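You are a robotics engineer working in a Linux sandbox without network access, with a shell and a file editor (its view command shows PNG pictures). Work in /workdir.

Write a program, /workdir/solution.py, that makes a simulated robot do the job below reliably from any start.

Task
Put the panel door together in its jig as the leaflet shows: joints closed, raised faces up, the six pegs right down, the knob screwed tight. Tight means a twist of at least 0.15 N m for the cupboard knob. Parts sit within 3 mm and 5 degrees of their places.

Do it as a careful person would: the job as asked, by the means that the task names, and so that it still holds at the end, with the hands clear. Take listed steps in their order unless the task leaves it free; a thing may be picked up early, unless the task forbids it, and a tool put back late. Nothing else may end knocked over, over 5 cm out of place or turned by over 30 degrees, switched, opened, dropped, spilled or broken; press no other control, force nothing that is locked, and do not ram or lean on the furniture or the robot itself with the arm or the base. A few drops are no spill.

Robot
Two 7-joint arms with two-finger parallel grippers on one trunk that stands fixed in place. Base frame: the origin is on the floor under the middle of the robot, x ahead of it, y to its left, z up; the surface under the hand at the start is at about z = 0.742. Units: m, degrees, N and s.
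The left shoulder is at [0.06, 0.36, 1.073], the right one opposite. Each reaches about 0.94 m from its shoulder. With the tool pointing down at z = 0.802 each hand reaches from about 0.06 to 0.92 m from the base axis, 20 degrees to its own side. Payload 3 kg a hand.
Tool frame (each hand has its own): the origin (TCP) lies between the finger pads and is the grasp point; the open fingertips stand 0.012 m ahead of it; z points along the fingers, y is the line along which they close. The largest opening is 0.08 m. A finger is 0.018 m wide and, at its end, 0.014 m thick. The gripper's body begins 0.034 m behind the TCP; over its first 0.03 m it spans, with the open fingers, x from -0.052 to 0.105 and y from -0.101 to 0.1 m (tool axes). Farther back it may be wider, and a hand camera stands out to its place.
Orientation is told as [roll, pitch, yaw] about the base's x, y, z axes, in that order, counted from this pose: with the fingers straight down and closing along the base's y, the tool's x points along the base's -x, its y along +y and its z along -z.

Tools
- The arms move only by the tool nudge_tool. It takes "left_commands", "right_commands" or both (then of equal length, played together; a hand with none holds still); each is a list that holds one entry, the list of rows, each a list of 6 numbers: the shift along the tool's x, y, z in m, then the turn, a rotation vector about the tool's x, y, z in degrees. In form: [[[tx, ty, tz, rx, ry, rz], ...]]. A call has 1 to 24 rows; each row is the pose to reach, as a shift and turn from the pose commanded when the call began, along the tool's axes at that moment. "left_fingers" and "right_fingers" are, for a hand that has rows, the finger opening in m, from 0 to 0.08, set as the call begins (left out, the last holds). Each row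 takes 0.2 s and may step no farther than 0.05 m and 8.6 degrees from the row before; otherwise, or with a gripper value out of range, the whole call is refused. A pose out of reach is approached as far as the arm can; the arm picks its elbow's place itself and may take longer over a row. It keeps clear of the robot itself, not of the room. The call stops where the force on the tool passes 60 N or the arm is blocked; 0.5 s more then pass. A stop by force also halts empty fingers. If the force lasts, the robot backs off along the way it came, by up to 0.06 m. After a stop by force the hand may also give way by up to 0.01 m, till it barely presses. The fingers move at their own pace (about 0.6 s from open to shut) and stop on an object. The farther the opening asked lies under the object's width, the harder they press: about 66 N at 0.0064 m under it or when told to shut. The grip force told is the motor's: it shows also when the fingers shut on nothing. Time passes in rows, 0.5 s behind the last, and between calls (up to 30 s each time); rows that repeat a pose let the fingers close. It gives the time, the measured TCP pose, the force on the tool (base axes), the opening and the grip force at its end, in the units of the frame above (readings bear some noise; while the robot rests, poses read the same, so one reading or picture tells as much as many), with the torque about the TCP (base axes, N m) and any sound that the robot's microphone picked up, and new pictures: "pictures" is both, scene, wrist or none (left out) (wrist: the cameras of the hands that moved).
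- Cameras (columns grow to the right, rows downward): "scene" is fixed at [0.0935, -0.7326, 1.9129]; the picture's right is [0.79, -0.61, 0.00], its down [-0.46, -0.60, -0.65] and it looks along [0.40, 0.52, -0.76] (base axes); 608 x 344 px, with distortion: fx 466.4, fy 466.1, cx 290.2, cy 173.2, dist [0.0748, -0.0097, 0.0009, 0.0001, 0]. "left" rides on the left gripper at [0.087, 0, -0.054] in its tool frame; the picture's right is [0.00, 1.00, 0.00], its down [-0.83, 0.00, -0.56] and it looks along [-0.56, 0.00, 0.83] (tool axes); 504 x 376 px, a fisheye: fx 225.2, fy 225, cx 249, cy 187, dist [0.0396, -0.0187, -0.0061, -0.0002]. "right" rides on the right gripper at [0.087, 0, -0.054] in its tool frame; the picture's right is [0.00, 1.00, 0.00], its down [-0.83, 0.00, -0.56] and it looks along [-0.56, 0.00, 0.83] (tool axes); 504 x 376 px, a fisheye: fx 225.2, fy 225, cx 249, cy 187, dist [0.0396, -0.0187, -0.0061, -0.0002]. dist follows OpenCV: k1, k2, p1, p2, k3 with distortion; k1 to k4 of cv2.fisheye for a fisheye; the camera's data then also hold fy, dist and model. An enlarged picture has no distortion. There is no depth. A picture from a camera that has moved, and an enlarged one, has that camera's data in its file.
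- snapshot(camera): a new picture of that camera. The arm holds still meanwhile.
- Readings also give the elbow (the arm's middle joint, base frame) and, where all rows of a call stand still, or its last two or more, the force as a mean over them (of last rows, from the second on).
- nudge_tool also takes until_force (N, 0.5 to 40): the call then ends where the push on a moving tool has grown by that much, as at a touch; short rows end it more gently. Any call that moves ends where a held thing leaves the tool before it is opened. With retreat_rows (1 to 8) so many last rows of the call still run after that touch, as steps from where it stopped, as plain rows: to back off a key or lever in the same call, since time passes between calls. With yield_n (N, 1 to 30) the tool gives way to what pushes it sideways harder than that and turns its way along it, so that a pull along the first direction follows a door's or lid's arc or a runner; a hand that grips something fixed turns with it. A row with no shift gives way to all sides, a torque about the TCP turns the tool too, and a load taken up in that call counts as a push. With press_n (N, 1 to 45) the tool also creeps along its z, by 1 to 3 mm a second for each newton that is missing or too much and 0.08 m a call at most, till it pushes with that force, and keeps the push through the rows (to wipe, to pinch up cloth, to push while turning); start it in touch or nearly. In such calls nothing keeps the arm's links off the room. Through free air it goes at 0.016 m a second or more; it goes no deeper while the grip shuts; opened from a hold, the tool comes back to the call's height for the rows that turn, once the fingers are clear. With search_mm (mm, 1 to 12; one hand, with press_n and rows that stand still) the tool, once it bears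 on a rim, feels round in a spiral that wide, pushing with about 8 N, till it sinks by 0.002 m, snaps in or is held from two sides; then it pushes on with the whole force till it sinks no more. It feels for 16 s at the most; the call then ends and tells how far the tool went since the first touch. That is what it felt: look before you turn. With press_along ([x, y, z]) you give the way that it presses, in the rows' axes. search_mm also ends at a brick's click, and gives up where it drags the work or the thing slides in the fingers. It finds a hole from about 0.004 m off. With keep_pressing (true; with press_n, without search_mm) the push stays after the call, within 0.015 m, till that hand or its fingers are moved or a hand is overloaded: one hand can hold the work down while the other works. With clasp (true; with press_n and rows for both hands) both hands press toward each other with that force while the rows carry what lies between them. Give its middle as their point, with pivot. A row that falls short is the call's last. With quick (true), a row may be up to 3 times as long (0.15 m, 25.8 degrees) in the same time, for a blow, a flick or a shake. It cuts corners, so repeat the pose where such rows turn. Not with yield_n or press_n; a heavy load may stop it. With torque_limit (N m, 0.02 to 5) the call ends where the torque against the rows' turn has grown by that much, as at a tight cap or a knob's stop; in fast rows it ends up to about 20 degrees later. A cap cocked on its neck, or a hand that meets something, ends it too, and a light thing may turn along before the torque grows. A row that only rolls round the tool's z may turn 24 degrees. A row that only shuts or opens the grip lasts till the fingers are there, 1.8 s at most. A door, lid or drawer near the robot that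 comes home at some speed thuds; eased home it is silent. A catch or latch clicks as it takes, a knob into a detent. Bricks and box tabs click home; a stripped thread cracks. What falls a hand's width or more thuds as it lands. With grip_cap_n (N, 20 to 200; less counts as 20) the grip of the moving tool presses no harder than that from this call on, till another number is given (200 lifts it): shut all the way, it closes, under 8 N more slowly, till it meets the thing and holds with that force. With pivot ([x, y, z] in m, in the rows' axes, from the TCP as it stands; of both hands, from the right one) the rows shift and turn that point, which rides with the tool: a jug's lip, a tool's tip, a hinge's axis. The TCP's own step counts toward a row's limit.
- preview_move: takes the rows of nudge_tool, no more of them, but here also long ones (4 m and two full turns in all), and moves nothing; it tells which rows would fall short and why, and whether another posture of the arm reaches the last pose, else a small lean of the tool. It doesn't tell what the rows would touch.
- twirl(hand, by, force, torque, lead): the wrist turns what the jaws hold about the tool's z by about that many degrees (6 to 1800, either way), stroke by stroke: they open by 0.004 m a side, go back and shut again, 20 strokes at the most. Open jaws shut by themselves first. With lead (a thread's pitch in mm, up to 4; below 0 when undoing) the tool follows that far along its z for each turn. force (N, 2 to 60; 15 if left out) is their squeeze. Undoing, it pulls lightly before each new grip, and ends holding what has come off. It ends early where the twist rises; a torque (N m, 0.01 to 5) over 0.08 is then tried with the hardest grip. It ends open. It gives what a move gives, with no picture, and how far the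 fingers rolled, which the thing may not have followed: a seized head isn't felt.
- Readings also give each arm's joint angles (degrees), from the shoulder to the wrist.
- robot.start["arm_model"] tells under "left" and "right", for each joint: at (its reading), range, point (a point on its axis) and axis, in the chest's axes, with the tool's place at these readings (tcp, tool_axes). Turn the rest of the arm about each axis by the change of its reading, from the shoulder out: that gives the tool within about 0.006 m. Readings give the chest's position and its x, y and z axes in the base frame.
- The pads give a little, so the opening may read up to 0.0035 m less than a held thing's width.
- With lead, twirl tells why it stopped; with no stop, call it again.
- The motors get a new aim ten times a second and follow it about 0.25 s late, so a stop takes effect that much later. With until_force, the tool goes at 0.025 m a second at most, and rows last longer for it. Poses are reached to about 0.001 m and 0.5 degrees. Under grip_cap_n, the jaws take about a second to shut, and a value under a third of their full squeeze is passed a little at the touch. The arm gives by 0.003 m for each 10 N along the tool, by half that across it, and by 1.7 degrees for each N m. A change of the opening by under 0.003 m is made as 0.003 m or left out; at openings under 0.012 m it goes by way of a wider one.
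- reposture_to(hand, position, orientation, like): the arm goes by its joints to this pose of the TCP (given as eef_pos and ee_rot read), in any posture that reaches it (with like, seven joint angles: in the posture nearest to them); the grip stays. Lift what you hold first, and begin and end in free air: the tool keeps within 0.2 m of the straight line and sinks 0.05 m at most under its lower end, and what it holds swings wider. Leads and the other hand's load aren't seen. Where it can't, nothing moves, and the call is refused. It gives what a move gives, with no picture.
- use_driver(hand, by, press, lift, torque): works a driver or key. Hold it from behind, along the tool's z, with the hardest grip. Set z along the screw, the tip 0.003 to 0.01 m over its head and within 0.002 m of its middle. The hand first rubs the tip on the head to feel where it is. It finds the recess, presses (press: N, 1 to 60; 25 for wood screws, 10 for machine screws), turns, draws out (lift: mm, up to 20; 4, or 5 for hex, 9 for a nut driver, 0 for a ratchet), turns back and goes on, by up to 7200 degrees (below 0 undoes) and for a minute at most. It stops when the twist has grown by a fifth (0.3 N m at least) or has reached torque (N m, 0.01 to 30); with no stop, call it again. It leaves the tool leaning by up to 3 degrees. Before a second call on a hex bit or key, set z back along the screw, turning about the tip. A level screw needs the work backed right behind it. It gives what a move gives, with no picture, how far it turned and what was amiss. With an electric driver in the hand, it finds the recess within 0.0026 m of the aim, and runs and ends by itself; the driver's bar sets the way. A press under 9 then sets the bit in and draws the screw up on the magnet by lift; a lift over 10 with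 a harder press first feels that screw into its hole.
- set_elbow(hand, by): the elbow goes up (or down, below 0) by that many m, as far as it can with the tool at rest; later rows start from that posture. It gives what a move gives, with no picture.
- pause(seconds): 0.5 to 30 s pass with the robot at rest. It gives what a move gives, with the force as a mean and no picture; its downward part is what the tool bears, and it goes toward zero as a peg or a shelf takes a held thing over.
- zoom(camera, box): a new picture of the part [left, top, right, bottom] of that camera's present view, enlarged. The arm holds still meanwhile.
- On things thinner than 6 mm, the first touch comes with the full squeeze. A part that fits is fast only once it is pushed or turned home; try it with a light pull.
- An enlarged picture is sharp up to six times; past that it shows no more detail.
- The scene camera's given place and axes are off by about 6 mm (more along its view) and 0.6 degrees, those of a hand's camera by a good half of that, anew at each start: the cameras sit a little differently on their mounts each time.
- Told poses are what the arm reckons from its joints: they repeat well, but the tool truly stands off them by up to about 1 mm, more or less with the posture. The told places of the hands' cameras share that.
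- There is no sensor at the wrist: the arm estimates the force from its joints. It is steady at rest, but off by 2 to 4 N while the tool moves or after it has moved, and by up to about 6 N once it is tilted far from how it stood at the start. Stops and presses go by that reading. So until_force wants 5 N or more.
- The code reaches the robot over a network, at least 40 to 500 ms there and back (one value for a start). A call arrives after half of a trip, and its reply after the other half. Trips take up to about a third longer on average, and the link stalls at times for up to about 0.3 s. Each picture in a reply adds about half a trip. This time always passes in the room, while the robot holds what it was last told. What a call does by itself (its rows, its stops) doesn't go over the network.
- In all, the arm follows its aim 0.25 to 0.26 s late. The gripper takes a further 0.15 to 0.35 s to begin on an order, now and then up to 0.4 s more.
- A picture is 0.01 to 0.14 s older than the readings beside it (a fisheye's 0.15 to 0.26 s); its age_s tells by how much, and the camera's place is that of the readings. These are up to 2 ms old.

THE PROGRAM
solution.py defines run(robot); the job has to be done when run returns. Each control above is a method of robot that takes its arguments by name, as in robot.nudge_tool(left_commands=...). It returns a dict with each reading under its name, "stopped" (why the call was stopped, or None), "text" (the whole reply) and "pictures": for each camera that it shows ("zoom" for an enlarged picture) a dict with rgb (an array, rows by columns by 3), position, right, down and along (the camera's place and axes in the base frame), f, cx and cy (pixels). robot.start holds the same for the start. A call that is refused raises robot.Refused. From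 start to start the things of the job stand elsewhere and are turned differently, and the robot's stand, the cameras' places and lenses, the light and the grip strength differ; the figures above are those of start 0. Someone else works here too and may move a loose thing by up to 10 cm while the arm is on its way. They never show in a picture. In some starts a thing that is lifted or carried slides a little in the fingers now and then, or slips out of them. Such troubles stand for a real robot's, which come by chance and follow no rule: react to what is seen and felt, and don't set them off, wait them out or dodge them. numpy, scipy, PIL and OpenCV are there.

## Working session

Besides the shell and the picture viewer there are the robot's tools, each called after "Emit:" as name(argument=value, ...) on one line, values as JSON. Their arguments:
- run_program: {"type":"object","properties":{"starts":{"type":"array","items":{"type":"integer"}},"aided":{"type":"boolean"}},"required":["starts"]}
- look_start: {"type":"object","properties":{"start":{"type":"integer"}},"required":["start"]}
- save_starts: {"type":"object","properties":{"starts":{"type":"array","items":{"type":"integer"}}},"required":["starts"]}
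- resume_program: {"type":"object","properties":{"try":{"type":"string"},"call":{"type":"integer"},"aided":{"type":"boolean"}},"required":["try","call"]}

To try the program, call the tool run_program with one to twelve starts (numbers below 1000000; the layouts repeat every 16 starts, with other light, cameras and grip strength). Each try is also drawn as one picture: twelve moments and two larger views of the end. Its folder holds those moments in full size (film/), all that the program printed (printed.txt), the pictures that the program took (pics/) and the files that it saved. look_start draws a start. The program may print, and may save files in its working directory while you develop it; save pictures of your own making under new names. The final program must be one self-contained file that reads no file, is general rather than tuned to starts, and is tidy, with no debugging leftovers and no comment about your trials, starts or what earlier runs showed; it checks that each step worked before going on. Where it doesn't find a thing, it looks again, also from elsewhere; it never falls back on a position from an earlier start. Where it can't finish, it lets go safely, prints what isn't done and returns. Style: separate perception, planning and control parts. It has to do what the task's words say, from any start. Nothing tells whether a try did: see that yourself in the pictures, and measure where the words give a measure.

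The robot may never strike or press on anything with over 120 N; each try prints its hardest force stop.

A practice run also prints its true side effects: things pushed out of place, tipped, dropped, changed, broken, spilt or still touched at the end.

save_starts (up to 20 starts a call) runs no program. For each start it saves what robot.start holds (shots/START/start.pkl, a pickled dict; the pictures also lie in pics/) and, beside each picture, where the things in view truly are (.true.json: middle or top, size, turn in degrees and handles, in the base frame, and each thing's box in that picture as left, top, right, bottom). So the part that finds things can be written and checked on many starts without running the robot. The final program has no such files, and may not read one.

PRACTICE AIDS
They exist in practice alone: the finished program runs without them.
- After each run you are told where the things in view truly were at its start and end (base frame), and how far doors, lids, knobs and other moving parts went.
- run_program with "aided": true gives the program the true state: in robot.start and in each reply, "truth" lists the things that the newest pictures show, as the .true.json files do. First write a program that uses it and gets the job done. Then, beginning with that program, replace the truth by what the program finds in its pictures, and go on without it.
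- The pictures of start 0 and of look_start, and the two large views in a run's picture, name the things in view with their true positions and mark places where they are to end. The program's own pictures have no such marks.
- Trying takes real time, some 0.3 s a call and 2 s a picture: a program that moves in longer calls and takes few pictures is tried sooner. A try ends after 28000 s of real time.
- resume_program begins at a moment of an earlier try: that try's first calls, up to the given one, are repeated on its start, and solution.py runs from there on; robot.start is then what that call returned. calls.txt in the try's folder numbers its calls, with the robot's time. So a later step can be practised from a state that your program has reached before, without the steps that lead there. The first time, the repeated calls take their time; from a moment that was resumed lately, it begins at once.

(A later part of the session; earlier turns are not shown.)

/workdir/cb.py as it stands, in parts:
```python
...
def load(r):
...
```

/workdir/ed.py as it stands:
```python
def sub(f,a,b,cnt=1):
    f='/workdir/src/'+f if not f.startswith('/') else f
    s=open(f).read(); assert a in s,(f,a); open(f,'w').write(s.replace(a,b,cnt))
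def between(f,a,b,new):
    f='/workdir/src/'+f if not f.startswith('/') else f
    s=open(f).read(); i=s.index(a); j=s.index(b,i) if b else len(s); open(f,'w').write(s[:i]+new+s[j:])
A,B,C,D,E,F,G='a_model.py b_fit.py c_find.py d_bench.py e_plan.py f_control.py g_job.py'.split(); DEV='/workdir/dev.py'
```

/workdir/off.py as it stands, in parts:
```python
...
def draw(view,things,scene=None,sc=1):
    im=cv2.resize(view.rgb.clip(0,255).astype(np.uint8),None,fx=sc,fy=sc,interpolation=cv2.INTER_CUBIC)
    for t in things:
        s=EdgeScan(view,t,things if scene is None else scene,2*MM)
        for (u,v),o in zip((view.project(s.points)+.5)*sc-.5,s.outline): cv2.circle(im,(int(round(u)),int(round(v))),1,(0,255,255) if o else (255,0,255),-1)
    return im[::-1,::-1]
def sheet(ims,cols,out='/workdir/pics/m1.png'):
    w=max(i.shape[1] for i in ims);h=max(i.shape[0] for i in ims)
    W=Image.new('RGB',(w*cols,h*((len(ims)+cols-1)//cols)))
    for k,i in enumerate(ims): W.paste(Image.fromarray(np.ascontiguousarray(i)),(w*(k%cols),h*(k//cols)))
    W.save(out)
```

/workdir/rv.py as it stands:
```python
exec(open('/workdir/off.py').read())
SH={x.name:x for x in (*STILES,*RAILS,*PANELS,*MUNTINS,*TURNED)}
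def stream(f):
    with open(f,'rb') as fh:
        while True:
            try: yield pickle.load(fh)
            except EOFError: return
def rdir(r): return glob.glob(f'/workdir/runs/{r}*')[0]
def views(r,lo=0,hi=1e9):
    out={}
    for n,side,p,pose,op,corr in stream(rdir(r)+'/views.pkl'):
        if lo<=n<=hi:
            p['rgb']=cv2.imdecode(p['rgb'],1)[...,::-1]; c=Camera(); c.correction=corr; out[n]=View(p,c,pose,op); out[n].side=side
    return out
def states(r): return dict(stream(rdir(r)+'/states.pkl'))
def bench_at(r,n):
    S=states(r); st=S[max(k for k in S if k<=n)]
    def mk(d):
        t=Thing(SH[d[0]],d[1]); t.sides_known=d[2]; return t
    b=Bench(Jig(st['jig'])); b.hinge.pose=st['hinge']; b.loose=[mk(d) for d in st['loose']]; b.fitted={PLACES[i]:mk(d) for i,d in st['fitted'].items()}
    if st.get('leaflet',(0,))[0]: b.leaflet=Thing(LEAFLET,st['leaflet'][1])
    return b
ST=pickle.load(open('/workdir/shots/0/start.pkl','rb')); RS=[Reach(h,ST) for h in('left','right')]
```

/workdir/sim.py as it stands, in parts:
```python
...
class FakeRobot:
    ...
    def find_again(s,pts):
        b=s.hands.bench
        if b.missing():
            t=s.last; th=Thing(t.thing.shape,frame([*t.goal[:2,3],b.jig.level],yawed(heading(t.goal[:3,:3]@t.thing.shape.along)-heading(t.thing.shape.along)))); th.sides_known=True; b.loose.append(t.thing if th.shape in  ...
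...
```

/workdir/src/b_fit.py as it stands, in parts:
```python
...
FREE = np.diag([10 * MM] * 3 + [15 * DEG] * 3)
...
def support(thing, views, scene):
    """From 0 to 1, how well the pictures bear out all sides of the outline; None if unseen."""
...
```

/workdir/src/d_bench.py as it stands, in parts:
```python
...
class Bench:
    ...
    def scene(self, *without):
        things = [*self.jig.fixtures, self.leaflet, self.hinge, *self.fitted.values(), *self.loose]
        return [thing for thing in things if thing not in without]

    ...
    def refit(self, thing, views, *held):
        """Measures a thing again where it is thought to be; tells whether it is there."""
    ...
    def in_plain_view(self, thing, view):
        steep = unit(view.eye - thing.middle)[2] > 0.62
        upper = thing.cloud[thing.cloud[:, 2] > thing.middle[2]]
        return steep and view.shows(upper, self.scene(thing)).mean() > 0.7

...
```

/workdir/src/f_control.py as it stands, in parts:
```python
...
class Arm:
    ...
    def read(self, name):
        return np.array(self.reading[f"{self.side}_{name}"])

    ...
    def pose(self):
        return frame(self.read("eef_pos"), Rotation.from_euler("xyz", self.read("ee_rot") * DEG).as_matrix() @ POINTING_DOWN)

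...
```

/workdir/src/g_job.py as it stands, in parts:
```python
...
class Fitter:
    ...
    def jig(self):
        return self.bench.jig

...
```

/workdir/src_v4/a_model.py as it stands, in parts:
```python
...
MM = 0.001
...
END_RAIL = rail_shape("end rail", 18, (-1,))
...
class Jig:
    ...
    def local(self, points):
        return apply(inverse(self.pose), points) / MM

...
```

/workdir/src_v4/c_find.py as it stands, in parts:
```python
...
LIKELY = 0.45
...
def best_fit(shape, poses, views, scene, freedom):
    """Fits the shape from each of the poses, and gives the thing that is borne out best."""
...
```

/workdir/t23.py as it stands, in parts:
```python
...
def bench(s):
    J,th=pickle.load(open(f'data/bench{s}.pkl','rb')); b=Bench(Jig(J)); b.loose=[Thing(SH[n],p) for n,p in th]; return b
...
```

Emit:
run_program(starts=[128,132,133,134,136,138,139,140,141,143])

```text
start 128: the program ran to its end; ended at 1543 s after 832 calls; force stops 0; side effects: none; picture: runs/033_start128/film.png
truly, at the start (base frame, m): knob stile middle [0.475, 0.08, 0.769], turned -91.0 degrees; end rail middle [0.652, 0.516, 0.764], turned 83.0 degrees; lock rail middle [0.577, 0.168, 0.764], turned -38.0 degrees; end rail middle [0.539, 0.335, 0.764], turned -116.0 degrees; short raised panel middle [0.719, -0.152, 0.763], turned -91.0 degrees; short raised panel middle [0.59, -0.119, 0.763], turned -47.0 degrees; short muntin middle [0.491, -0.264, 0.764], turned 150.0 degrees; long raised panel middle [0.753, -0.291, 0.763], turned 25.0 degrees; long raised panel middle [0.626, -0.285, 0.763], turned -91.0 degrees; long muntin middle [0.599, -0.02, 0.764], turned 167.0 degrees; drawbore peg middle [0.705, 0.421, 0.776], turned -91.0 degrees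; drawbore peg middle [0.704, 0.379, 0.776], turned -91.0 degrees; drawbore peg middle [0.703, 0.302, 0.774], turned -112.0 degrees; drawbore peg middle [0.772, 0.496, 0.774], turned 20.0 degrees; drawbore peg middle [0.746, 0.378, 0.776], turned -91.0 degrees; drawbore peg middle [0.77, 0.321, 0.774], turned 125.0 degrees
truly, at the end (base frame, m): knob stile middle [0.597, 0.077, 0.769], turned -91.0 degrees; end rail middle [0.671, -0.054, 0.764], turned 89.0 degrees; lock rail middle [0.673, 0.096, 0.764], turned -91.0 degrees; end rail middle [0.675, 0.206, 0.764], turned -91.0 degrees; short raised panel middle [0.638, 0.153, 0.763], turned -91.0 degrees; short raised panel middle [0.709, 0.152, 0.763], turned -91.0 degrees; short muntin middle [0.673, 0.153, 0.764], turned 89.0 degrees; long raised panel middle [0.635, 0.02, 0.763], turned 89.0 degrees; long raised panel middle [0.706, 0.019, 0.763], turned -91.0 degrees; long muntin middle [0.671, 0.019, 0.764], turned -91.0 degrees; drawbore peg middle [0.596, -0.053, 0.774], turned -80.0 degrees; drawbore peg middle [0.749, 0.205, 0.774], turned -80.0 degrees; drawbore peg middle [0.601, 0.207, 0.774], turned -103.0 degrees; drawbore peg middle [0.599, 0.097, 0.774], turned 10.0 degrees; drawbore peg middle [0.747, 0.095, 0.774], turned -92.0 degrees; drawbore peg middle [0.744, -0.055, 0.774], turned 123.0 degrees
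The door is together.
fitted 17 calls 832 sim 1543 real 1664

start 132: the program ran to its end; ended at 1021 s after 572 calls; force stops 0; side effects: none; picture: runs/033_start132/film.png
truly, at the start (base frame, m): knob stile middle [0.405, 0.166, 0.768], turned -84.0 degrees; end rail middle [0.521, 0.604, 0.763], turned 76.0 degrees; lock rail middle [0.458, 0.402, 0.763], turned 98.0 degrees; end rail middle [0.53, 0.262, 0.763], turned 167.0 degrees; short raised panel middle [0.676, -0.033, 0.762], turned -84.0 degrees; short raised panel middle [0.609, -0.119, 0.762], turned -90.0 degrees; short muntin middle [0.491, 0.083, 0.763], turned 34.0 degrees; long raised panel middle [0.691, -0.166, 0.762], turned -84.0 degrees; long raised panel middle [0.605, -0.27, 0.76], turned -68.0 degrees; long muntin middle [0.445, -0.174, 0.763], turned -74.0 degrees; drawbore peg middle [0.589, 0.534, 0.775], turned -84.0 degrees; drawbore peg middle [0.594, 0.492, 0.775], turned -84.0 degrees; drawbore peg middle [0.595, 0.332, 0.773], turned 69.0 degrees; drawbore peg middle [0.631, 0.538, 0.775], turned -84.0 degrees; drawbore peg middle [0.636, 0.497, 0.775], turned -84.0 degrees; drawbore peg middle [0.65, 0.382, 0.773], turned -87.0 degrees
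truly, at the end (base frame, m): knob stile middle [0.526, 0.179, 0.768], turned -84.0 degrees; end rail middle [0.616, 0.059, 0.763], turned 96.0 degrees; lock rail middle [0.599, 0.208, 0.763], turned 96.0 degrees; end rail middle [0.587, 0.317, 0.763], turned -84.0 degrees; short raised panel middle [0.628, 0.268, 0.762], turned -84.0 degrees; short raised panel middle [0.557, 0.26, 0.762], turned -84.0 degrees; short muntin middle [0.592, 0.264, 0.763], turned -84.0 degrees; long raised panel middle [0.643, 0.135, 0.762], turned -84.0 degrees; long raised panel middle [0.572, 0.127, 0.762], turned -84.0 degrees; long muntin middle [0.607, 0.131, 0.763], turned -84.0 degrees; drawbore peg middle [0.525, 0.199, 0.773], turned -72.0 degrees; drawbore peg middle [0.542, 0.05, 0.773], turned -72.0 degrees; drawbore peg middle [0.672, 0.215, 0.773], turned 77.0 degrees; drawbore peg middle [0.513, 0.308, 0.773], turned -72.0 degrees; drawbore peg middle [0.66, 0.325, 0.773], turned -73.0 degrees; drawbore peg middle [0.689, 0.066, 0.773], turned -72.0 degrees
The door is together.
fitted 17 calls 572 sim 1021 real 1239

start 133: the program ran to its end; ended at 1132 s after 591 calls; force stops 0; side effects: none; picture: runs/033_start133/film.png
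truly, at the start (base frame, m): knob stile middle [0.463, 0.037, 0.764], turned -91.0 degrees; end rail middle [0.567, 0.45, 0.759], turned 86.0 degrees; lock rail middle [0.558, 0.336, 0.759], turned -91.0 degrees; end rail middle [0.542, 0.251, 0.759], turned -78.0 degrees; short raised panel middle [0.707, -0.193, 0.758], turned -91.0 degrees; short raised panel middle [0.607, -0.147, 0.758], turned 12.0 degrees; short muntin middle [0.616, 0.041, 0.759], turned -152.0 degrees; long raised panel middle [0.706, -0.327, 0.758], turned -91.0 degrees; long raised panel middle [0.633, -0.348, 0.758], turned -90.0 degrees; long muntin middle [0.501, -0.363, 0.759], turned 54.0 degrees; drawbore peg middle [0.657, 0.407, 0.769], turned 62.0 degrees; drawbore peg middle [0.69, 0.338, 0.771], turned -91.0 degrees; drawbore peg middle [0.687, 0.247, 0.769], turned -94.0 degrees; drawbore peg middle [0.72, 0.44, 0.769], turned -69.0 degrees; drawbore peg middle [0.732, 0.337, 0.771], turned -91.0 degrees; drawbore peg middle [0.731, 0.295, 0.771], turned -91.0 degrees
truly, at the end (base frame, m): knob stile middle [0.584, 0.035, 0.764], turned -91.0 degrees; end rail middle [0.659, -0.095, 0.759], turned 89.0 degrees; lock rail middle [0.66, 0.055, 0.759], turned -91.0 degrees; end rail middle [0.662, 0.165, 0.759], turned -91.0 degrees; short raised panel middle [0.625, 0.113, 0.758], turned -91.0 degrees; short raised panel middle [0.697, 0.111, 0.758], turned 89.0 degrees; short muntin middle [0.661, 0.112, 0.759], turned 89.0 degrees; long raised panel middle [0.623, -0.021, 0.758], turned -91.0 degrees; long raised panel middle [0.695, -0.023, 0.758], turned -91.0 degrees; long muntin middle [0.66, -0.022, 0.759], turned 89.0 degrees; drawbore peg middle [0.586,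 0.056, 0.769], turned 56.0 degrees; drawbore peg middle [0.584, -0.094, 0.769], turned -79.0 degrees; drawbore peg middle [0.732, -0.096, 0.769], turned -102.0 degrees; drawbore peg middle [0.587, 0.166, 0.769], turned -57.0 degrees; drawbore peg middle [0.735, 0.164, 0.769], turned -83.0 degrees; drawbore peg middle [0.734, 0.054, 0.769], turned -93.0 degrees
The door is together.
fitted 17 calls 591 sim 1132 real 1228

start 134: the program ran to its end; ended at 1656 s after 946 calls; force stops 0; side effects: none; picture: runs/033_start134/film.png
truly, at the start (base frame, m): knob stile middle [0.385, 0.073, 0.758], turned 95.0 degrees; end rail middle [0.478, 0.559, 0.753], turned -83.0 degrees; lock rail middle [0.476, 0.483, 0.753], turned 88.0 degrees; end rail middle [0.429, 0.366, 0.753], turned -91.0 degrees; short raised panel middle [0.643, -0.092, 0.752], turned -87.0 degrees; short raised panel middle [0.542, -0.099, 0.752], turned -114.0 degrees; short muntin middle [0.521, 0.039, 0.753], turned 80.0 degrees; long raised panel middle [0.698, -0.212, 0.752], turned 23.0 degrees; long raised panel middle [0.543, -0.279, 0.752], turned -107.0 degrees; long muntin middle [0.424, -0.238, 0.753], turned -87.0 degrees; drawbore peg middle [0.593, 0.479, 0.765], turned -87.0 degrees; drawbore peg middle [0.595, 0.437, 0.765], turned -87.0 degrees; drawbore peg middle [0.578, 0.372, 0.763], turned -91.0 degrees; drawbore peg middle [0.604, 0.595, 0.736], turned -146.0 degrees; drawbore peg middle [0.637, 0.439, 0.765], turned -87.0 degrees; drawbore peg middle [0.639, 0.397, 0.765], turned -87.0 degrees
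truly, at the end (base frame, m): knob stile middle [0.508, 0.126, 0.758], turned -87.0 degrees; end rail middle [0.589, 0.0, 0.753], turned 93.0 degrees; lock rail middle [0.583, 0.15, 0.753], turned 93.0 degrees; end rail middle [0.578, 0.26, 0.753], turned -87.0 degrees; short raised panel middle [0.544, 0.206, 0.752], turned -88.0 degrees; short raised panel middle [0.616, 0.209, 0.752], turned -87.0 degrees; short muntin middle [0.58, 0.207, 0.753], turned 93.0 degrees; long raised panel middle [0.551, 0.072, 0.752], turned 92.0 degrees; long raised panel middle [0.622, 0.075, 0.752], turned -88.0 degrees; long muntin middle [0.586, 0.073, 0.753], turned -88.0 degrees; drawbore peg middle [0.509, 0.146, 0.763], turned -76.0 degrees; drawbore peg middle [0.515, -0.004, 0.763], turned -76.0 degrees; drawbore peg middle [0.663, 0.003, 0.763], turned -99.0 degrees; drawbore peg middle [0.504, 0.256, 0.763], turned 14.0 degrees; drawbore peg middle [0.656, 0.153, 0.763], turned -99.0 degrees; drawbore peg middle [0.651, 0.263, 0.763], turned 81.0 degrees
The door is together.
fitted 17 calls 946 sim 1656 real 2243

start 136: the program ran to its end; ended at 1197 s after 647 calls; force stops 0; side effects: none; picture: runs/033_start136/film.png
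truly, at the start (base frame, m): knob stile middle [0.508, 0.058, 0.773], turned -96.0 degrees; end rail middle [0.463, 0.498, 0.768], turned -25.0 degrees; lock rail middle [0.53, 0.374, 0.768], turned -87.0 degrees; end rail middle [0.641, 0.164, 0.768], turned 24.0 degrees; short raised panel middle [0.709, -0.146, 0.767], turned -87.0 degrees; short raised panel middle [0.614, -0.171, 0.767], turned -176.0 degrees; short muntin middle [0.616, 0.021, 0.768], turned 31.0 degrees; long raised panel middle [0.719, -0.303, 0.767], turned 100.0 degrees; long raised panel middle [0.635, -0.36, 0.767], turned -92.0 degrees; long muntin middle [0.498, -0.324, 0.768], turned 123.0 degrees; drawbore peg middle [0.66, 0.425, 0.78], turned -87.0 degrees; drawbore peg middle [0.662, 0.383, 0.78], turned -87.0 degrees; drawbore peg middle [0.664, 0.341, 0.78], turned -87.0 degrees; drawbore peg middle [0.693, 0.518, 0.778], turned 37.0 degrees; drawbore peg middle [0.704, 0.385, 0.78], turned -87.0 degrees; drawbore peg middle [0.706, 0.343, 0.78], turned -87.0 degrees
truly, at the end (base frame, m): knob stile middle [0.574, 0.076, 0.773], turned -87.0 degrees; end rail middle [0.655, -0.051, 0.768], turned 93.0 degrees; lock rail middle [0.649, 0.099, 0.768], turned -87.0 degrees; end rail middle [0.644, 0.209, 0.768], turned -87.0 degrees; short raised panel middle [0.61, 0.154, 0.767], turned -87.0 degrees; short raised panel middle [0.682, 0.158, 0.767], turned -87.0 degrees; short muntin middle [0.646, 0.155, 0.768], turned 93.0 degrees; long raised panel middle [0.688, 0.024, 0.767], turned 92.0 degrees; long raised panel middle [0.616, 0.02, 0.767], turned -87.0 degrees; long muntin middle [0.652, 0.022, 0.768], turned 92.0 degrees; drawbore peg middle [0.574, 0.095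, 0.778], turned -76.0 degrees; drawbore peg middle [0.581, -0.055, 0.778], turned -76.0 degrees; drawbore peg middle [0.722, 0.103, 0.778], turned -86.0 degrees; drawbore peg middle [0.569, 0.205, 0.778], turned 36.0 degrees; drawbore peg middle [0.717, 0.212, 0.778], turned -77.0 degrees; drawbore peg middle [0.729, -0.047, 0.778], turned -76.0 degrees
The door is together.
fitted 17 calls 647 sim 1196 real 1261

start 138: the program ran to its end; ended at 1387 s after 740 calls; force stops 0; side effects: none; picture: runs/033_start138/film.png
truly, at the start (base frame, m): knob stile middle [0.483, 0.051, 0.761], turned -91.0 degrees; end rail middle [0.675, 0.486, 0.756], turned 67.0 degrees; lock rail middle [0.561, 0.294, 0.756], turned -97.0 degrees; end rail middle [0.566, 0.149, 0.756], turned -167.0 degrees; short raised panel middle [0.726, -0.181, 0.755], turned -91.0 degrees; short raised panel middle [0.647, -0.186, 0.755], turned 79.0 degrees; short muntin middle [0.556, -0.139, 0.756], turned 86.0 degrees; long raised panel middle [0.769, -0.386, 0.755], turned -121.0 degrees; long raised panel middle [0.634, -0.313, 0.755], turned -91.0 degrees; long muntin middle [0.47, -0.348, 0.756], turned 75.0 degrees; drawbore peg middle [0.713, 0.393, 0.768], turned -91.0 degrees; drawbore peg middle [0.712, 0.351, 0.768], turned -91.0 degrees; drawbore peg middle [0.701, 0.272, 0.766], turned -112.0 degrees; drawbore peg middle [0.785, 0.385, 0.766], turned 51.0 degrees; drawbore peg middle [0.754, 0.35, 0.768], turned -91.0 degrees; drawbore peg middle [0.753, 0.308, 0.768], turned -91.0 degrees
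truly, at the end (base frame, m): knob stile middle [0.605, 0.049, 0.761], turned -91.0 degrees; end rail middle [0.679, -0.082, 0.756], turned 89.0 degrees; lock rail middle [0.681, 0.068, 0.756], turned -91.0 degrees; end rail middle [0.683, 0.178, 0.756], turned -91.0 degrees; short raised panel middle [0.647, 0.125, 0.755], turned -91.0 degrees; short raised panel middle [0.718, 0.124, 0.755], turned 89.0 degrees; short muntin middle [0.683, 0.124, 0.756], turned 89.0 degrees; long raised panel middle [0.644, -0.009, 0.755], turned -91.0 degrees; long raised panel middle [0.715, -0.01, 0.755], turned -91.0 degrees; long muntin middle [0.68, -0.01, 0.756], turned 89.0 degrees; drawbore peg middle [0.607, 0.069, 0.766], turned -80.0 degrees; drawbore peg middle [0.604, -0.081, 0.766], turned -80.0 degrees; drawbore peg middle [0.752, -0.083, 0.766], turned -102.0 degrees; drawbore peg middle [0.609, 0.179, 0.766], turned 55.0 degrees; drawbore peg middle [0.757, 0.177, 0.766], turned -94.0 degrees; drawbore peg middle [0.755, 0.067, 0.766], turned -92.0 degrees
The door is together.
fitted 17 calls 740 sim 1387 real 1380

start 139: the program ran to its end; ended at 1302 s after 602 calls; force stops 0; side effects: none; picture: runs/033_start139/film.png
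truly, at the start (base frame, m): knob stile middle [0.494, 0.107, 0.761], turned -96.0 degrees; end rail middle [0.576, 0.475, 0.756], turned 159.0 degrees; lock rail middle [0.775, 0.516, 0.756], turned -95.0 degrees; end rail middle [0.62, 0.243, 0.756], turned -155.0 degrees; short raised panel middle [0.714, -0.146, 0.755], turned -96.0 degrees; short raised panel middle [0.628, -0.055, 0.755], turned 26.0 degrees; short muntin middle [0.615, 0.04, 0.756], turned 5.0 degrees; long raised panel middle [0.763, -0.243, 0.755], turned 175.0 degrees; long raised panel middle [0.61, -0.27, 0.755], turned -96.0 degrees; long muntin middle [0.504, -0.194, 0.756], turned 171.0 degrees; drawbore peg middle [0.754, 0.426, 0.768], turned -96.0 degrees; drawbore peg middle [0.749, 0.384, 0.768], turned -96.0 degrees; drawbore peg middle [0.717, 0.239, 0.766], turned 91.0 degrees; drawbore peg middle [0.796, 0.421, 0.768], turned -96.0 degrees; drawbore peg middle [0.791, 0.38, 0.768], turned -96.0 degrees; drawbore peg middle [0.786, 0.338, 0.768], turned -96.0 degrees
truly, at the end (base frame, m): knob stile middle [0.615, 0.094, 0.761], turned -96.0 degrees; end rail middle [0.676, -0.043, 0.756], turned 84.0 degrees; lock rail middle [0.692, 0.106, 0.756], turned -96.0 degrees; end rail middle [0.704, 0.215, 0.756], turned -96.0 degrees; short raised panel middle [0.663, 0.166, 0.755], turned -96.0 degrees; short raised panel middle [0.733, 0.158, 0.755], turned 84.0 degrees; short muntin middle [0.698, 0.162, 0.756], turned -96.0 degrees; long raised panel middle [0.648, 0.032, 0.755], turned -96.0 degrees; long raised panel middle [0.719, 0.025, 0.755], turned -96.0 degrees; long muntin middle [0.684, 0.029, 0.756], turned 84.0 degrees; drawbore peg middle [0.618, 0.114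, 0.766], turned -108.0 degrees; drawbore peg middle [0.602, -0.035, 0.767], turned -107.0 degrees; drawbore peg middle [0.765, 0.097, 0.766], turned 79.0 degrees; drawbore peg middle [0.631, 0.223, 0.767], turned -108.0 degrees; drawbore peg middle [0.777, 0.207, 0.766], turned -108.0 degrees; drawbore peg middle [0.749, -0.052, 0.766], turned -107.0 degrees
The door is together.
fitted 17 calls 602 sim 1302 real 1432

start 140: the program ran to its end; ended at 644 s after 316 calls; force stops 0; side effects: none; picture: runs/033_start140/film.png
truly, at the start (base frame, m): knob stile middle [0.505, -0.002, 0.768], turned -95.0 degrees; end rail middle [0.705, 0.536, 0.76], turned -80.0 degrees; lock rail middle [0.617, 0.389, 0.763], turned -93.0 degrees; end rail middle [0.598, 0.297, 0.763], turned -80.0 degrees; short raised panel middle [0.772, -0.152, 0.762], turned -82.0 degrees; short raised panel middle [0.65, -0.126, 0.762], turned 122.0 degrees; short muntin middle [0.667, 0.15, 0.763], turned -151.0 degrees; long raised panel middle [0.771, -0.371, 0.759], turned -170.0 degrees; long raised panel middle [0.719, -0.248, 0.762], turned 0.0 degrees; long muntin middle [0.67, -0.009, 0.763], turned 7.0 degrees; drawbore peg middle [0.751, 0.428, 0.775], turned -93.0 degrees; drawbore peg middle [0.749, 0.386, 0.775], turned -93.0 degrees; drawbore peg middle [0.72, 0.265, 0.773], turned 102.0 degrees; drawbore peg middle [0.79, 0.45, 0.773], turned -164.0 degrees; drawbore peg middle [0.791, 0.384, 0.775], turned -93.0 degrees; drawbore peg middle [0.789, 0.342, 0.775], turned -93.0 degrees
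truly, at the end (base frame, m): knob stile middle [0.505, -0.002, 0.768], turned -95.0 degrees; end rail middle [0.706, 0.536, 0.76], turned -80.0 degrees; lock rail middle [0.71, 0.104, 0.763], turned -93.0 degrees; end rail middle [0.715, 0.215, 0.763], turned -93.0 degrees; short raised panel middle [0.772, -0.152, 0.762], turned -82.0 degrees; short raised panel middle [0.63, -0.14, 0.762], turned 128.0 degrees; short muntin middle [0.55, 0.488, 0.763], turned -138.0 degrees; long raised panel middle [0.771, -0.372, 0.759], turned -170.0 degrees; long raised panel middle [0.719, -0.248, 0.762], turned 0.0 degrees; long muntin middle [0.561, -0.261, 0.763], turned -2.0 degrees; drawbore peg middle [0.751, 0.428, 0.775], turned -93.0 degrees; drawbore peg middle [0.749, 0.386, 0.775], turned -93.0 degrees; drawbore peg middle [0.72, 0.265, 0.773], turned 102.0 degrees; drawbore peg middle [0.791, 0.45, 0.773], turned -164.0 degrees; drawbore peg middle [0.791, 0.384, 0.775], turned -93.0 degrees; drawbore peg middle [0.789, 0.342, 0.775], turned -93.0 degrees
Stopped because the end rail was not where it had been. Parts not fitted: 1 x end rail, 2 x short panel, 2 x long panel, 1 x short muntin, 1 x long muntin, 1 x knob stile, 6 x peg, 1 x knob
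fitted 2 calls 316 sim 644 real 699

start 141: the program ran to its end; ended at 1240 s after 606 calls; force stops 0; side effects: none; picture: runs/033_start141/film.png
truly, at the start (base frame, m): knob stile middle [0.478, 0.061, 0.774], turned -93.0 degrees; end rail middle [0.773, 0.513, 0.765], turned -90.0 degrees; lock rail middle [0.589, 0.395, 0.769], turned 180.0 degrees; end rail middle [0.665, -0.028, 0.769], turned 11.0 degrees; short raised panel middle [0.713, -0.179, 0.768], turned -93.0 degrees; short raised panel middle [0.623, -0.175, 0.768], turned -93.0 degrees; short muntin middle [0.549, 0.031, 0.769], turned 66.0 degrees; long raised panel middle [0.757, -0.317, 0.768], turned 130.0 degrees; long raised panel middle [0.607, -0.358, 0.768], turned 69.0 degrees; long muntin middle [0.502, -0.316, 0.769], turned 78.0 degrees; drawbore peg middle [0.72, 0.394, 0.781], turned -93.0 degrees; drawbore peg middle [0.717, 0.352, 0.781], turned -93.0 degrees; drawbore peg middle [0.734, 0.274, 0.779], turned -69.0 degrees; drawbore peg middle [0.766, 0.438, 0.779], turned 38.0 degrees; drawbore peg middle [0.759, 0.35, 0.781], turned -93.0 degrees; drawbore peg middle [0.757, 0.308, 0.781], turned -93.0 degrees
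truly, at the end (base frame, m): knob stile middle [0.6, 0.055, 0.774], turned -93.0 degrees; end rail middle [0.682, 0.181, 0.769], turned -93.0 degrees; lock rail middle [0.677, 0.071, 0.769], turned -93.0 degrees; end rail middle [0.669, -0.079, 0.769], turned 87.0 degrees; short raised panel middle [0.644, 0.129, 0.768], turned -93.0 degrees; short raised panel middle [0.715, 0.126, 0.768], turned -93.0 degrees; short muntin middle [0.68, 0.128, 0.769], turned 87.0 degrees; long raised panel middle [0.637, -0.005, 0.768], turned 87.0 degrees; long raised panel middle [0.708, -0.008, 0.768], turned 87.0 degrees; long muntin middle [0.673, -0.006, 0.769], turned 87.0 degrees; drawbore peg middle [0.602, 0.075, 0.779], turned -82.0 degrees; drawbore peg middle [0.595, -0.075, 0.779], turned -104.0 degrees; drawbore peg middle [0.742, -0.083, 0.779], turned -59.0 degrees; drawbore peg middle [0.608, 0.185, 0.779], turned 31.0 degrees; drawbore peg middle [0.756, 0.177, 0.779], turned -104.0 degrees; drawbore peg middle [0.75, 0.067, 0.779], turned -103.0 degrees
The door is together.
fitted 17 calls 606 sim 1240 real 1343

start 143: the program ran to its end; ended at 1528 s after 735 calls; force stops 0; side effects: none; picture: runs/033_start143/film.png
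truly, at the start (base frame, m): knob stile middle [0.498, 0.094, 0.765], turned -86.0 degrees; end rail middle [0.559, 0.179, 0.76], turned -4.0 degrees; lock rail middle [0.479, 0.513, 0.76], turned 162.0 degrees; end rail middle [0.633, 0.348, 0.76], turned -8.0 degrees; short raised panel middle [0.761, -0.115, 0.759], turned -86.0 degrees; short raised panel middle [0.666, -0.092, 0.759], turned -33.0 degrees; short muntin middle [0.518, -0.185, 0.76], turned -177.0 degrees; long raised panel middle [0.841, -0.267, 0.759], turned 127.0 degrees; long raised panel middle [0.681, -0.256, 0.759], turned -86.0 degrees; long muntin middle [0.606, -0.296, 0.76], turned -87.0 degrees; drawbore peg middle [0.696, 0.454, 0.772], turned -86.0 degrees; drawbore peg middle [0.699, 0.412, 0.772], turned -86.0 degrees; drawbore peg middle [0.712, 0.334, 0.77], turned 127.0 degrees; drawbore peg middle [0.746, 0.538, 0.77], turned -135.0 degrees; drawbore peg middle [0.831, 0.42, 0.743], turned 94.0 degrees; drawbore peg middle [0.744, 0.374, 0.772], turned -86.0 degrees
truly, at the end (base frame, m): knob stile middle [0.619, 0.103, 0.765], turned -86.0 degrees; end rail middle [0.686, 0.238, 0.76], turned -86.0 degrees; lock rail middle [0.694, 0.128, 0.76], turned 94.0 degrees; end rail middle [0.705, -0.021, 0.76], turned 94.0 degrees; short raised panel middle [0.654, 0.182, 0.759], turned -86.0 degrees; short raised panel middle [0.725, 0.188, 0.759], turned 94.0 degrees; short muntin middle [0.69, 0.185, 0.76], turned -86.0 degrees; long raised panel middle [0.664, 0.049, 0.759], turned 94.0 degrees; long raised panel middle [0.735, 0.053, 0.759], turned -86.0 degrees; long muntin middle [0.7, 0.051, 0.76], turned -86.0 degrees; drawbore peg middle [0.631, -0.027, 0.77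], turned -75.0 degrees; drawbore peg middle [0.759, 0.243, 0.77], turned -75.0 degrees; drawbore peg middle [0.778, -0.016, 0.77], turned 128.0 degrees; drawbore peg middle [0.62, 0.123, 0.77], turned -119.0 degrees; drawbore peg middle [0.612, 0.233, 0.77], turned -142.0 degrees; drawbore peg middle [0.767, 0.134, 0.77], turned -79.0 degrees
The door is together.
fitted 17 calls 735 sim 1528 real 1454
```

```bash
cd /workdir && for s in 128 132 133 134 136 138 139 141 143; do echo "== $s drops $(grep -c PRACTICE runs/033_start$s/log.txt) $(grep DOOR runs/033_start$s/log.txt | sed 's/.*rack//' | tr '\n' ' ')"; grep -E "SETBACK|passed its" runs/033_start$s/log.txt | cut -c1-150 | grep -v "slipped out"; done; awk -F'[][ ]' '$2>=80 && $2<=250' runs/033_start140/log.txt | grep -v "joints\|feel" | grep -i "end rail\|SETBACK\|plan" | cut -c1-170 | tail -42
```

```text
== 128 drops 4  [ 5.2 -0.1]  [-0.4 -0.3] 
[221 338s] SETBACK the peg was not where it had been
[451 721s] SETBACK the peg cannot be got at
[656 1070s] SETBACK no peg is in sight
== 132 drops 1  [ 3.  -0.1]  [-0.7 -0.1] 
== 133 drops 1  [2.3 1.4]  [ 0.  -0.3] 
== 134 drops 3  [2.3 2.7]  [-0.4 -0.3] 
[241 366s] SETBACK the fingers met something behind the long panel
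[691 1130s] SETBACK a peg did not find its hole
[797 1325s] SETBACK the peg met something as it was set down
== 136 drops 0  [ 2.6 -1.4]  [-0.1 -0.1] 
[179 296s] SETBACK the fingers did not close on the short muntin
== 138 drops 4  [ 2.5 -0. ]  [-0.3  0.3] 
[308 522s] SETBACK the long muntin cannot be got at
== 139 drops 1  [ 3.8 -0.9]  [0.4 0.5] 
== 141 drops 2  [2.6 0.1]  [-0.2  0.5] 
== 143 drops 3  [2.8 0.8]  [-0.3  0.6] 
[460 863s] SETBACK no long panel is in sight
[536 996s] SETBACK the fingertips did not meet the peg
[88 153s]    found end rail@[-177.8  207.4    0. ] yaw 12.9 tilt 0 s0.87 groove?
[88 153s]    found end rail@[-81.5 447.6  -2.7] yaw 11.5 tilt 19 s0.62 groove?
[88 153s]    plan ('left', [0.0, 0.0, 17.0], 'lean', 0, 'open', 42, 'goal', [-234.0, 396.0, 0.0])
[102 213s] GROOVE end rail@[-177.8  207.4    0. ] yaw 12.9 tilt 0 s0.87
[108 228s]    refit end rail@[-177.6  206.6    0. ] yaw 13.0 tilt 0 s0.86 moved [ 0.1 -0.8  0. ] [0.  0.  0.1]
[108 228s] LINE_UP end rail@[-177.6  206.6    0. ] yaw 13.0 tilt 0 s0.86 ->(-58,130)
[108 228s]    plan ('left', [0.0, 0.0, 17.0], 'lean', 0, 'open', 50, 'goal', [-90.0, 130.0, 0.0])
[113 244s]    refit end rail@[-178.   207.5    0. ] yaw 12.9 tilt 0 s0.89 moved [-0.3  0.9  0. ] [ 0.   0.  -0.1]
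[126 267s]    refit end rail@[-90.5 129.9   0. ] yaw -0.1 tilt 0 s0.90 moved [-0.5 -0.1  0. ] [ 0.   0.  -0.1]
[126 267s] PUSH_HOME end rail@[-90.5 129.9   0. ] yaw -0.1 tilt 0 s0.90 ->(-58,130)
[135 283s]    refit end rail@[-57.8 130.2   0. ] yaw 0.0 tilt 0 s0.83 moved [0.2 0.3 0. ] [0.  0.  0.1]
[135 283s] DONE end rail@[-57.8 130.2   0. ] yaw 0.0 tilt 0 s0.83
[135 283s]    plan ('left', [0.0, 0.0, 17.0], 'lean', 0, 'open', 58, 'goal', [-90.0, 20.0, 0.0])
[158 326s]    plan ('right', [0.0, 0.0, 15.0], 'lean', 0, 'open', 69, 'goal', [-146.0, -242.0, 0.0])
[170 355s] SETBACK the short panel slipped out of the fingers
[185 375s]    plan ('right', [0.0, 0.0, 17.0], 'lean', 0, 'open', 42, 'goal', [-190.0, -352.0, 0.0])
[196 399s] GROOVE end rail@[-81.5 447.6  -2.7] yaw 11.5 tilt 19 s0.62
[202 411s]    refit end rail@[-81.5 447.6  -2.7] yaw 11.5 tilt 19 s0.40 moved [0. 0. 0.] [0. 0. 0.]
[202 411s] FIND AGAIN ['end rail']
[214 429s]    found end rail@[-81.8 447.7  -2.8] yaw 11.4 tilt 19 s0.68 groove?
[214 429s] SETBACK the end rail was not where it had been
[215 438s] GROOVE end rail@[-81.8 447.7  -2.8] yaw 11.4 tilt 19 s0.68
[218 443s]    refit end rail@[-81.8 447.7  -2.8] yaw 11.4 tilt 19 s0.41 moved [0. 0. 0.] [0. 0. 0.]
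[218 443s] FIND AGAIN ['end rail']
[234 467s]    found end rail@[-81.9 447.6  -2.8] yaw 11.4 tilt 19 s0.67 groove?
[234 467s] SETBACK the end rail was not where it had been
[235 478s] GROOVE end rail@[-81.9 447.6  -2.8] yaw 11.4 tilt 19 s0.67
[238 483s]    refit end rail@[-81.9 447.6  -2.8] yaw 11.4 tilt 19 s0.40 moved [0. 0. 0.] [0. 0. 0.]
[238 483s] FIND AGAIN ['end rail']
[250 501s]    found end rail@[-81.8 447.8  -2.4] yaw 11.4 tilt 19 s0.68 groove?
[250 501s] SETBACK the end rail was not where it had been
```

```bash
cd /workdir && cat > t47.py <<'E'
exec(open('/workdir/rv.py').read())
V=views('033_start140',196,218); b=bench_at('033_start140',215)
t=[t for t in b.loose if t.shape is END_RAIL][0]; sc=b.scene(t)
for n,v in V.items(): print(n,'F' if v.fisheye else 'z',support(t,[v],sc),b.jig.local(v.eye).round())
vs=[V[217],V[218]]
u=best_fit(END_RAIL,[t.pose],vs,sc,FREE); print(u.score,b.jig.local(u.pose[:3,3]),u.tilt)
u=best_fit(END_RAIL,[t.pose],list(V.values()),sc,FREE); print(u.score,b.jig.local(u.pose[:3,3]),u.tilt)
Z=[v for v in V.values() if not v.fisheye]
sheet([draw(v,[t],sc,1) for v in (Z[-1],Z[1],Z[2])],3)
E
python t47.py; python -c "
import json
print([t for t in json.load(open('/workdir/shots/12/pics/000_scene.true.json'))['things'] if t['tilt']])"
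```

```text
201 F 0.34141527434851315 [-49. 307. 153.]
202 z 0.4063318539329592 [-49. 307. 153.]
204 F 0.7218595465892776 [-176.  510.  245.]
205 z 0.7701147164832267 [-176.  510.  246.]
207 F 0.6571754878986267 [-99. 486. 238.]
208 z 0.7048391739576733 [-99. 486. 238.]
210 F 0.5972876816302201 [-101.  390.  238.]
211 z 0.606590411560264 [-101.  390.  238.]
213 F 0.5240712694008183 [-177.  373.  245.]
214 z 0.6413975007640065 [-177.  373.  245.]
217 F 0.3426167118134426 [-50. 306. 152.]
218 z 0.4385611431681778 [-49. 306. 153.]
0.42768062467551304 [-82.1  448.78  -3.35] 18.2064457732263
0.5089105974593693 [-81.93 447.92  -2.67] 18.48519718324411
[{'name': 'end rail', 'centre': [0.705, 0.536, 0.76], 'size': [0.036, 0.172, 0.02], 'yaw': -80.0, 'tilt': 18, 'foot_top_z': [0.74, 0.781], 'box': [184, 236, 234, 253]}, {'name': 'long raised panel', 'centre': [0.771, -0.371, 0.759], 'size': [0.121, 0.055, 0.018], 'yaw': -170.0, 'tilt': 16, 'foot_top_z': [0.739, 0.779]}]
```

View /workdir/pics/m1.png

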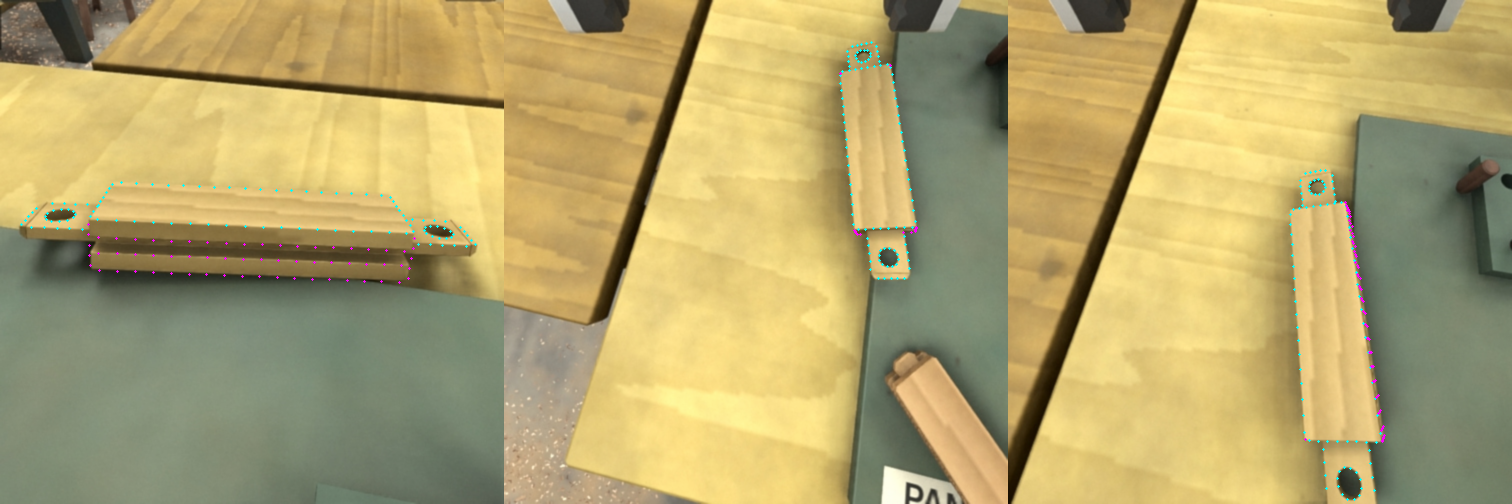

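```bash
cd /workdir && python - <<'E'
exec(open('ed.py').read())
between(D,'    def check(self','    def poses_half_way','''    def false_alarms(self, thing):
        """How often the thing was missed and then found at the same spot, which means that it is hard to see."""
        return sum(np.linalg.norm(thing.middle - spot) < 5 * MM for spot in self.searched)

    def has_gone(self, thing, views, looked_at):
        if looked_at:
            self.refit(thing, views)
            return thing.score < LIKELY - 0.14 * self.false_alarms(thing)
        showing = [view for view in views if self.in_plain_view(thing, view)]
        score = support(thing, showing, self.scene())
        if score is None or score > 0.3 or self.false_alarms(thing):
            return False
        self.refit(thing, showing)
        return thing.score < 0.3

    def check(self, views, target=None):
        """Measures the target anew. Forgets the loose things that the views should show and don't, and gives them."""
        gone = [thing for thing in self.loose if self.has_gone(thing, views, thing is target)]
        self.loose = [thing for thing in self.loose if thing not in gone]
        self.searched += [thing.middle for thing in gone]
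        return gone

''')
between(G,'''        bench = self.hands.bench
        gone = bench.check(views, thing)''','''            self.find_again([lost''','''        gone = self.hands.bench.check(views, thing)
        if gone:
''')
E
p(){ echo "=== $1"; awk -F'[][ ]' -v a=$2 -v b=$3 '$2>=a && $2<=b' runs/033_start$1/log.txt | grep -v joints | cut -c1-160; }; p 128 425 475;  p 128 560 700 | head -24; p 138 288 330
```

```text
=== 128
[427 690s]    refit knob stile@[-133.9    0.2    0. ] yaw 0.0 tilt 0 s0.93 moved [0.1 0.1 0. ] [ 0.   0.  -0.5]
[427 690s] DONE knob stile@[-133.9    0.2    0. ] yaw 0.0 tilt 0 s0.93
[427 690s] START_PEG peg@[-30.9 225.9   0. ] yaw 0.9 tilt 0 s0.86 ->(16,-130)
[427 690s]    plan ('left', [0.0, 0.0, 37.0], 'lean', 10, 'open', 24, 'goal', [16.0, -130.0, 8.0])
[433 702s]    refit peg@[-31. 226.   0.] yaw 1.0 tilt 0 s0.94 moved [-0.1  0.1  0. ] [0.  0.  0.1]
[435 706s]    feel False left [0.5 0.1 0.1] F [ 2.  -0.5  0.2]
[438 710s]     nudge_tool left  {} F [ 1.6 -1.3  0.7] stopped in row 5 (left hand): the held thing left the tool; the commanded pose is now the measured one
[438 710s] SETBACK the peg slipped out of the fingers
[439 711s] FIND AGAIN ['peg']
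[451 721s]    found peg@[  14.7 -123.2    0.4] yaw -155.3 tilt 66 s0.75 
[451 721s] PARK peg@[  14.7 -123.2    0.4] yaw -155.3 tilt 66 s0.75
[451 721s] MAKE_ROOM peg@[  14.7 -123.2    0.4] yaw -155.3 tilt 66 s0.75
[451 721s] SETBACK the peg cannot be got at
[452 728s] FIND AGAIN ['peg']
[465 744s]    found peg@[-26.8 195.    0. ] yaw 0.9 tilt 0 s0.77 
[465 744s] START_PEG peg@[-26.8 195.    0. ] yaw 0.9 tilt 0 s0.77 ->(16,-130)
[465 744s]    plan ('left', [0.0, 0.0, 37.0], 'lean', 10, 'open', 24, 'goal', [16.0, -130.0, 8.0])
[469 756s]    refit peg@[-26.7 193.9   0. ] yaw 1.0 tilt 0 s0.93 moved [ 0.1 -1.1  0. ] [0.  0.  0.1]
[471 759s]    feel False left [ 0.2 -0.   0.4] F [ 2.2 -0.4  0. ]
[473 761s] PRACTICE DROP peg 4 12 [-12.5  85.9  35.8]
=== 128
[566 913s] START_PEG peg@[ 36.1 245.9   0. ] yaw 0.9 tilt 0 s0.81 ->(16,-130)
[566 913s]    plan ('left', [0.0, 0.0, 37.0], 'lean', 10, 'open', 24, 'goal', [16.0, -130.0, 8.0])
[569 946s]    refit peg@[ 35.6 245.7   0. ] yaw 1.0 tilt 0 s0.91 moved [-0.5 -0.1  0. ] [0.  0.  0.1]
[571 950s]    feel False left [-0.2 -0.8  1. ] F [ 2.5  0.  -0.4]
[576 956s]    in hand peg [-0.2 -0.2  0.4] [ 0.5 -0.  -0.1] 0.97 width 8.7
[578 959s]    feel False left [-0.5 -0.  -0.4] F [-0.7 -0.4 -0.6]
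[580 962s] PRESS_PEG peg@[  16.5 -130.     8. ] yaw -0.1 tilt 0 s0.91 ->(16,-130)
[583 967s]    feel True left [-1.2  0.3 -7.4] F [ 1.5 -1.3  0.6]
[584 968s] DONE peg@[  16.5 -130.     0.4] yaw -0.1 tilt 0 s0.91
[584 968s] START_PEG peg@[ 10.9 302.8   2. ] yaw 0.9 tilt 0 s0.77 ->(16,20)
[584 968s]    plan ('left', [0.0, 0.0, 37.0], 'lean', 0, 'open', 24, 'goal', [16.7, 20.0, 8.0])
[587 973s]    refit peg@[ 10.7 303.    2. ] yaw 1.0 tilt 0 s0.93 moved [-0.2  0.2  0. ] [0. 0. 0.]
[589 976s]    feel False left [ 0.6 -0.1 -0.1] F [ 1.2 -0.8  1.2]
[594 982s]    in hand peg [-0.4  0.9 -0.3] [-0.5 -0.   0. ] 0.92 width 9.0
[596 985s]    feel False left [-0.1  0.1  0.5] F [ 0.7 -0.2 -0.1]
[598 987s] PRESS_PEG peg@[16.6 20.2  8. ] yaw -0.0 tilt 0 s0.93 ->(16,20)
[601 992s]    feel True left [-0.7  0.8 -7.1] F [ 2.4 -0.3 -0.3]
[602 993s] DONE peg@[16.6 20.2  0.1] yaw -0.0 tilt 0 s0.93
[602 993s] START_PEG peg@[-31.6 306.2   2. ] yaw 0.9 tilt 0 s0.70 ->(16,130)
[602 993s]    plan ('left', [0.0, 0.0, 37.0], 'lean', 0, 'open', 24, 'goal', [16.6, 130.2, 8.0])
[605 997s]    refit peg@[-32.  302.1   2. ] yaw 0.9 tilt 0 s0.94 moved [-0.5 -4.1  0. ] [0. 0. 0.]
[607 1001s]    feel False left [ 0.4 -0.4 -0.7] F [ 1.6 -1.2 -0.5]
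[612 1006s]    in hand peg [-0.4  0.1 -1.1] [-0.2  0.   0. ] 0.83 width 8.5
=== 138
[289 501s] PRACTICE DROP long muntin 5 13 [-217.2 -247.9   42. ]
[293 507s] SETBACK the long muntin slipped out of the fingers
[294 508s] FIND AGAIN ['long muntin']
[308 522s]    refit knob@[-243. -194.    0.] yaw 1.0 tilt 0 s0.18 moved [0. 0. 0.] [0. 0. 0.]
[308 522s]    found long muntin@[-53.  -53.7 -12.8] yaw -0.3 tilt 48 s0.96 
[308 522s]    found knob@[-253.2 -190.7    0. ] yaw 0.9 tilt 0 s0.69 
[308 522s] LINE_UP long muntin@[-53.  -53.7 -12.8] yaw -0.3 tilt 48 s0.96 ->(-58,-57)
[308 522s] MAKE_ROOM long muntin@[-53.  -53.7 -12.8] yaw -0.3 tilt 48 s0.96
[308 522s] SETBACK the long muntin cannot be got at
[309 532s] FIND AGAIN ['long muntin']
```

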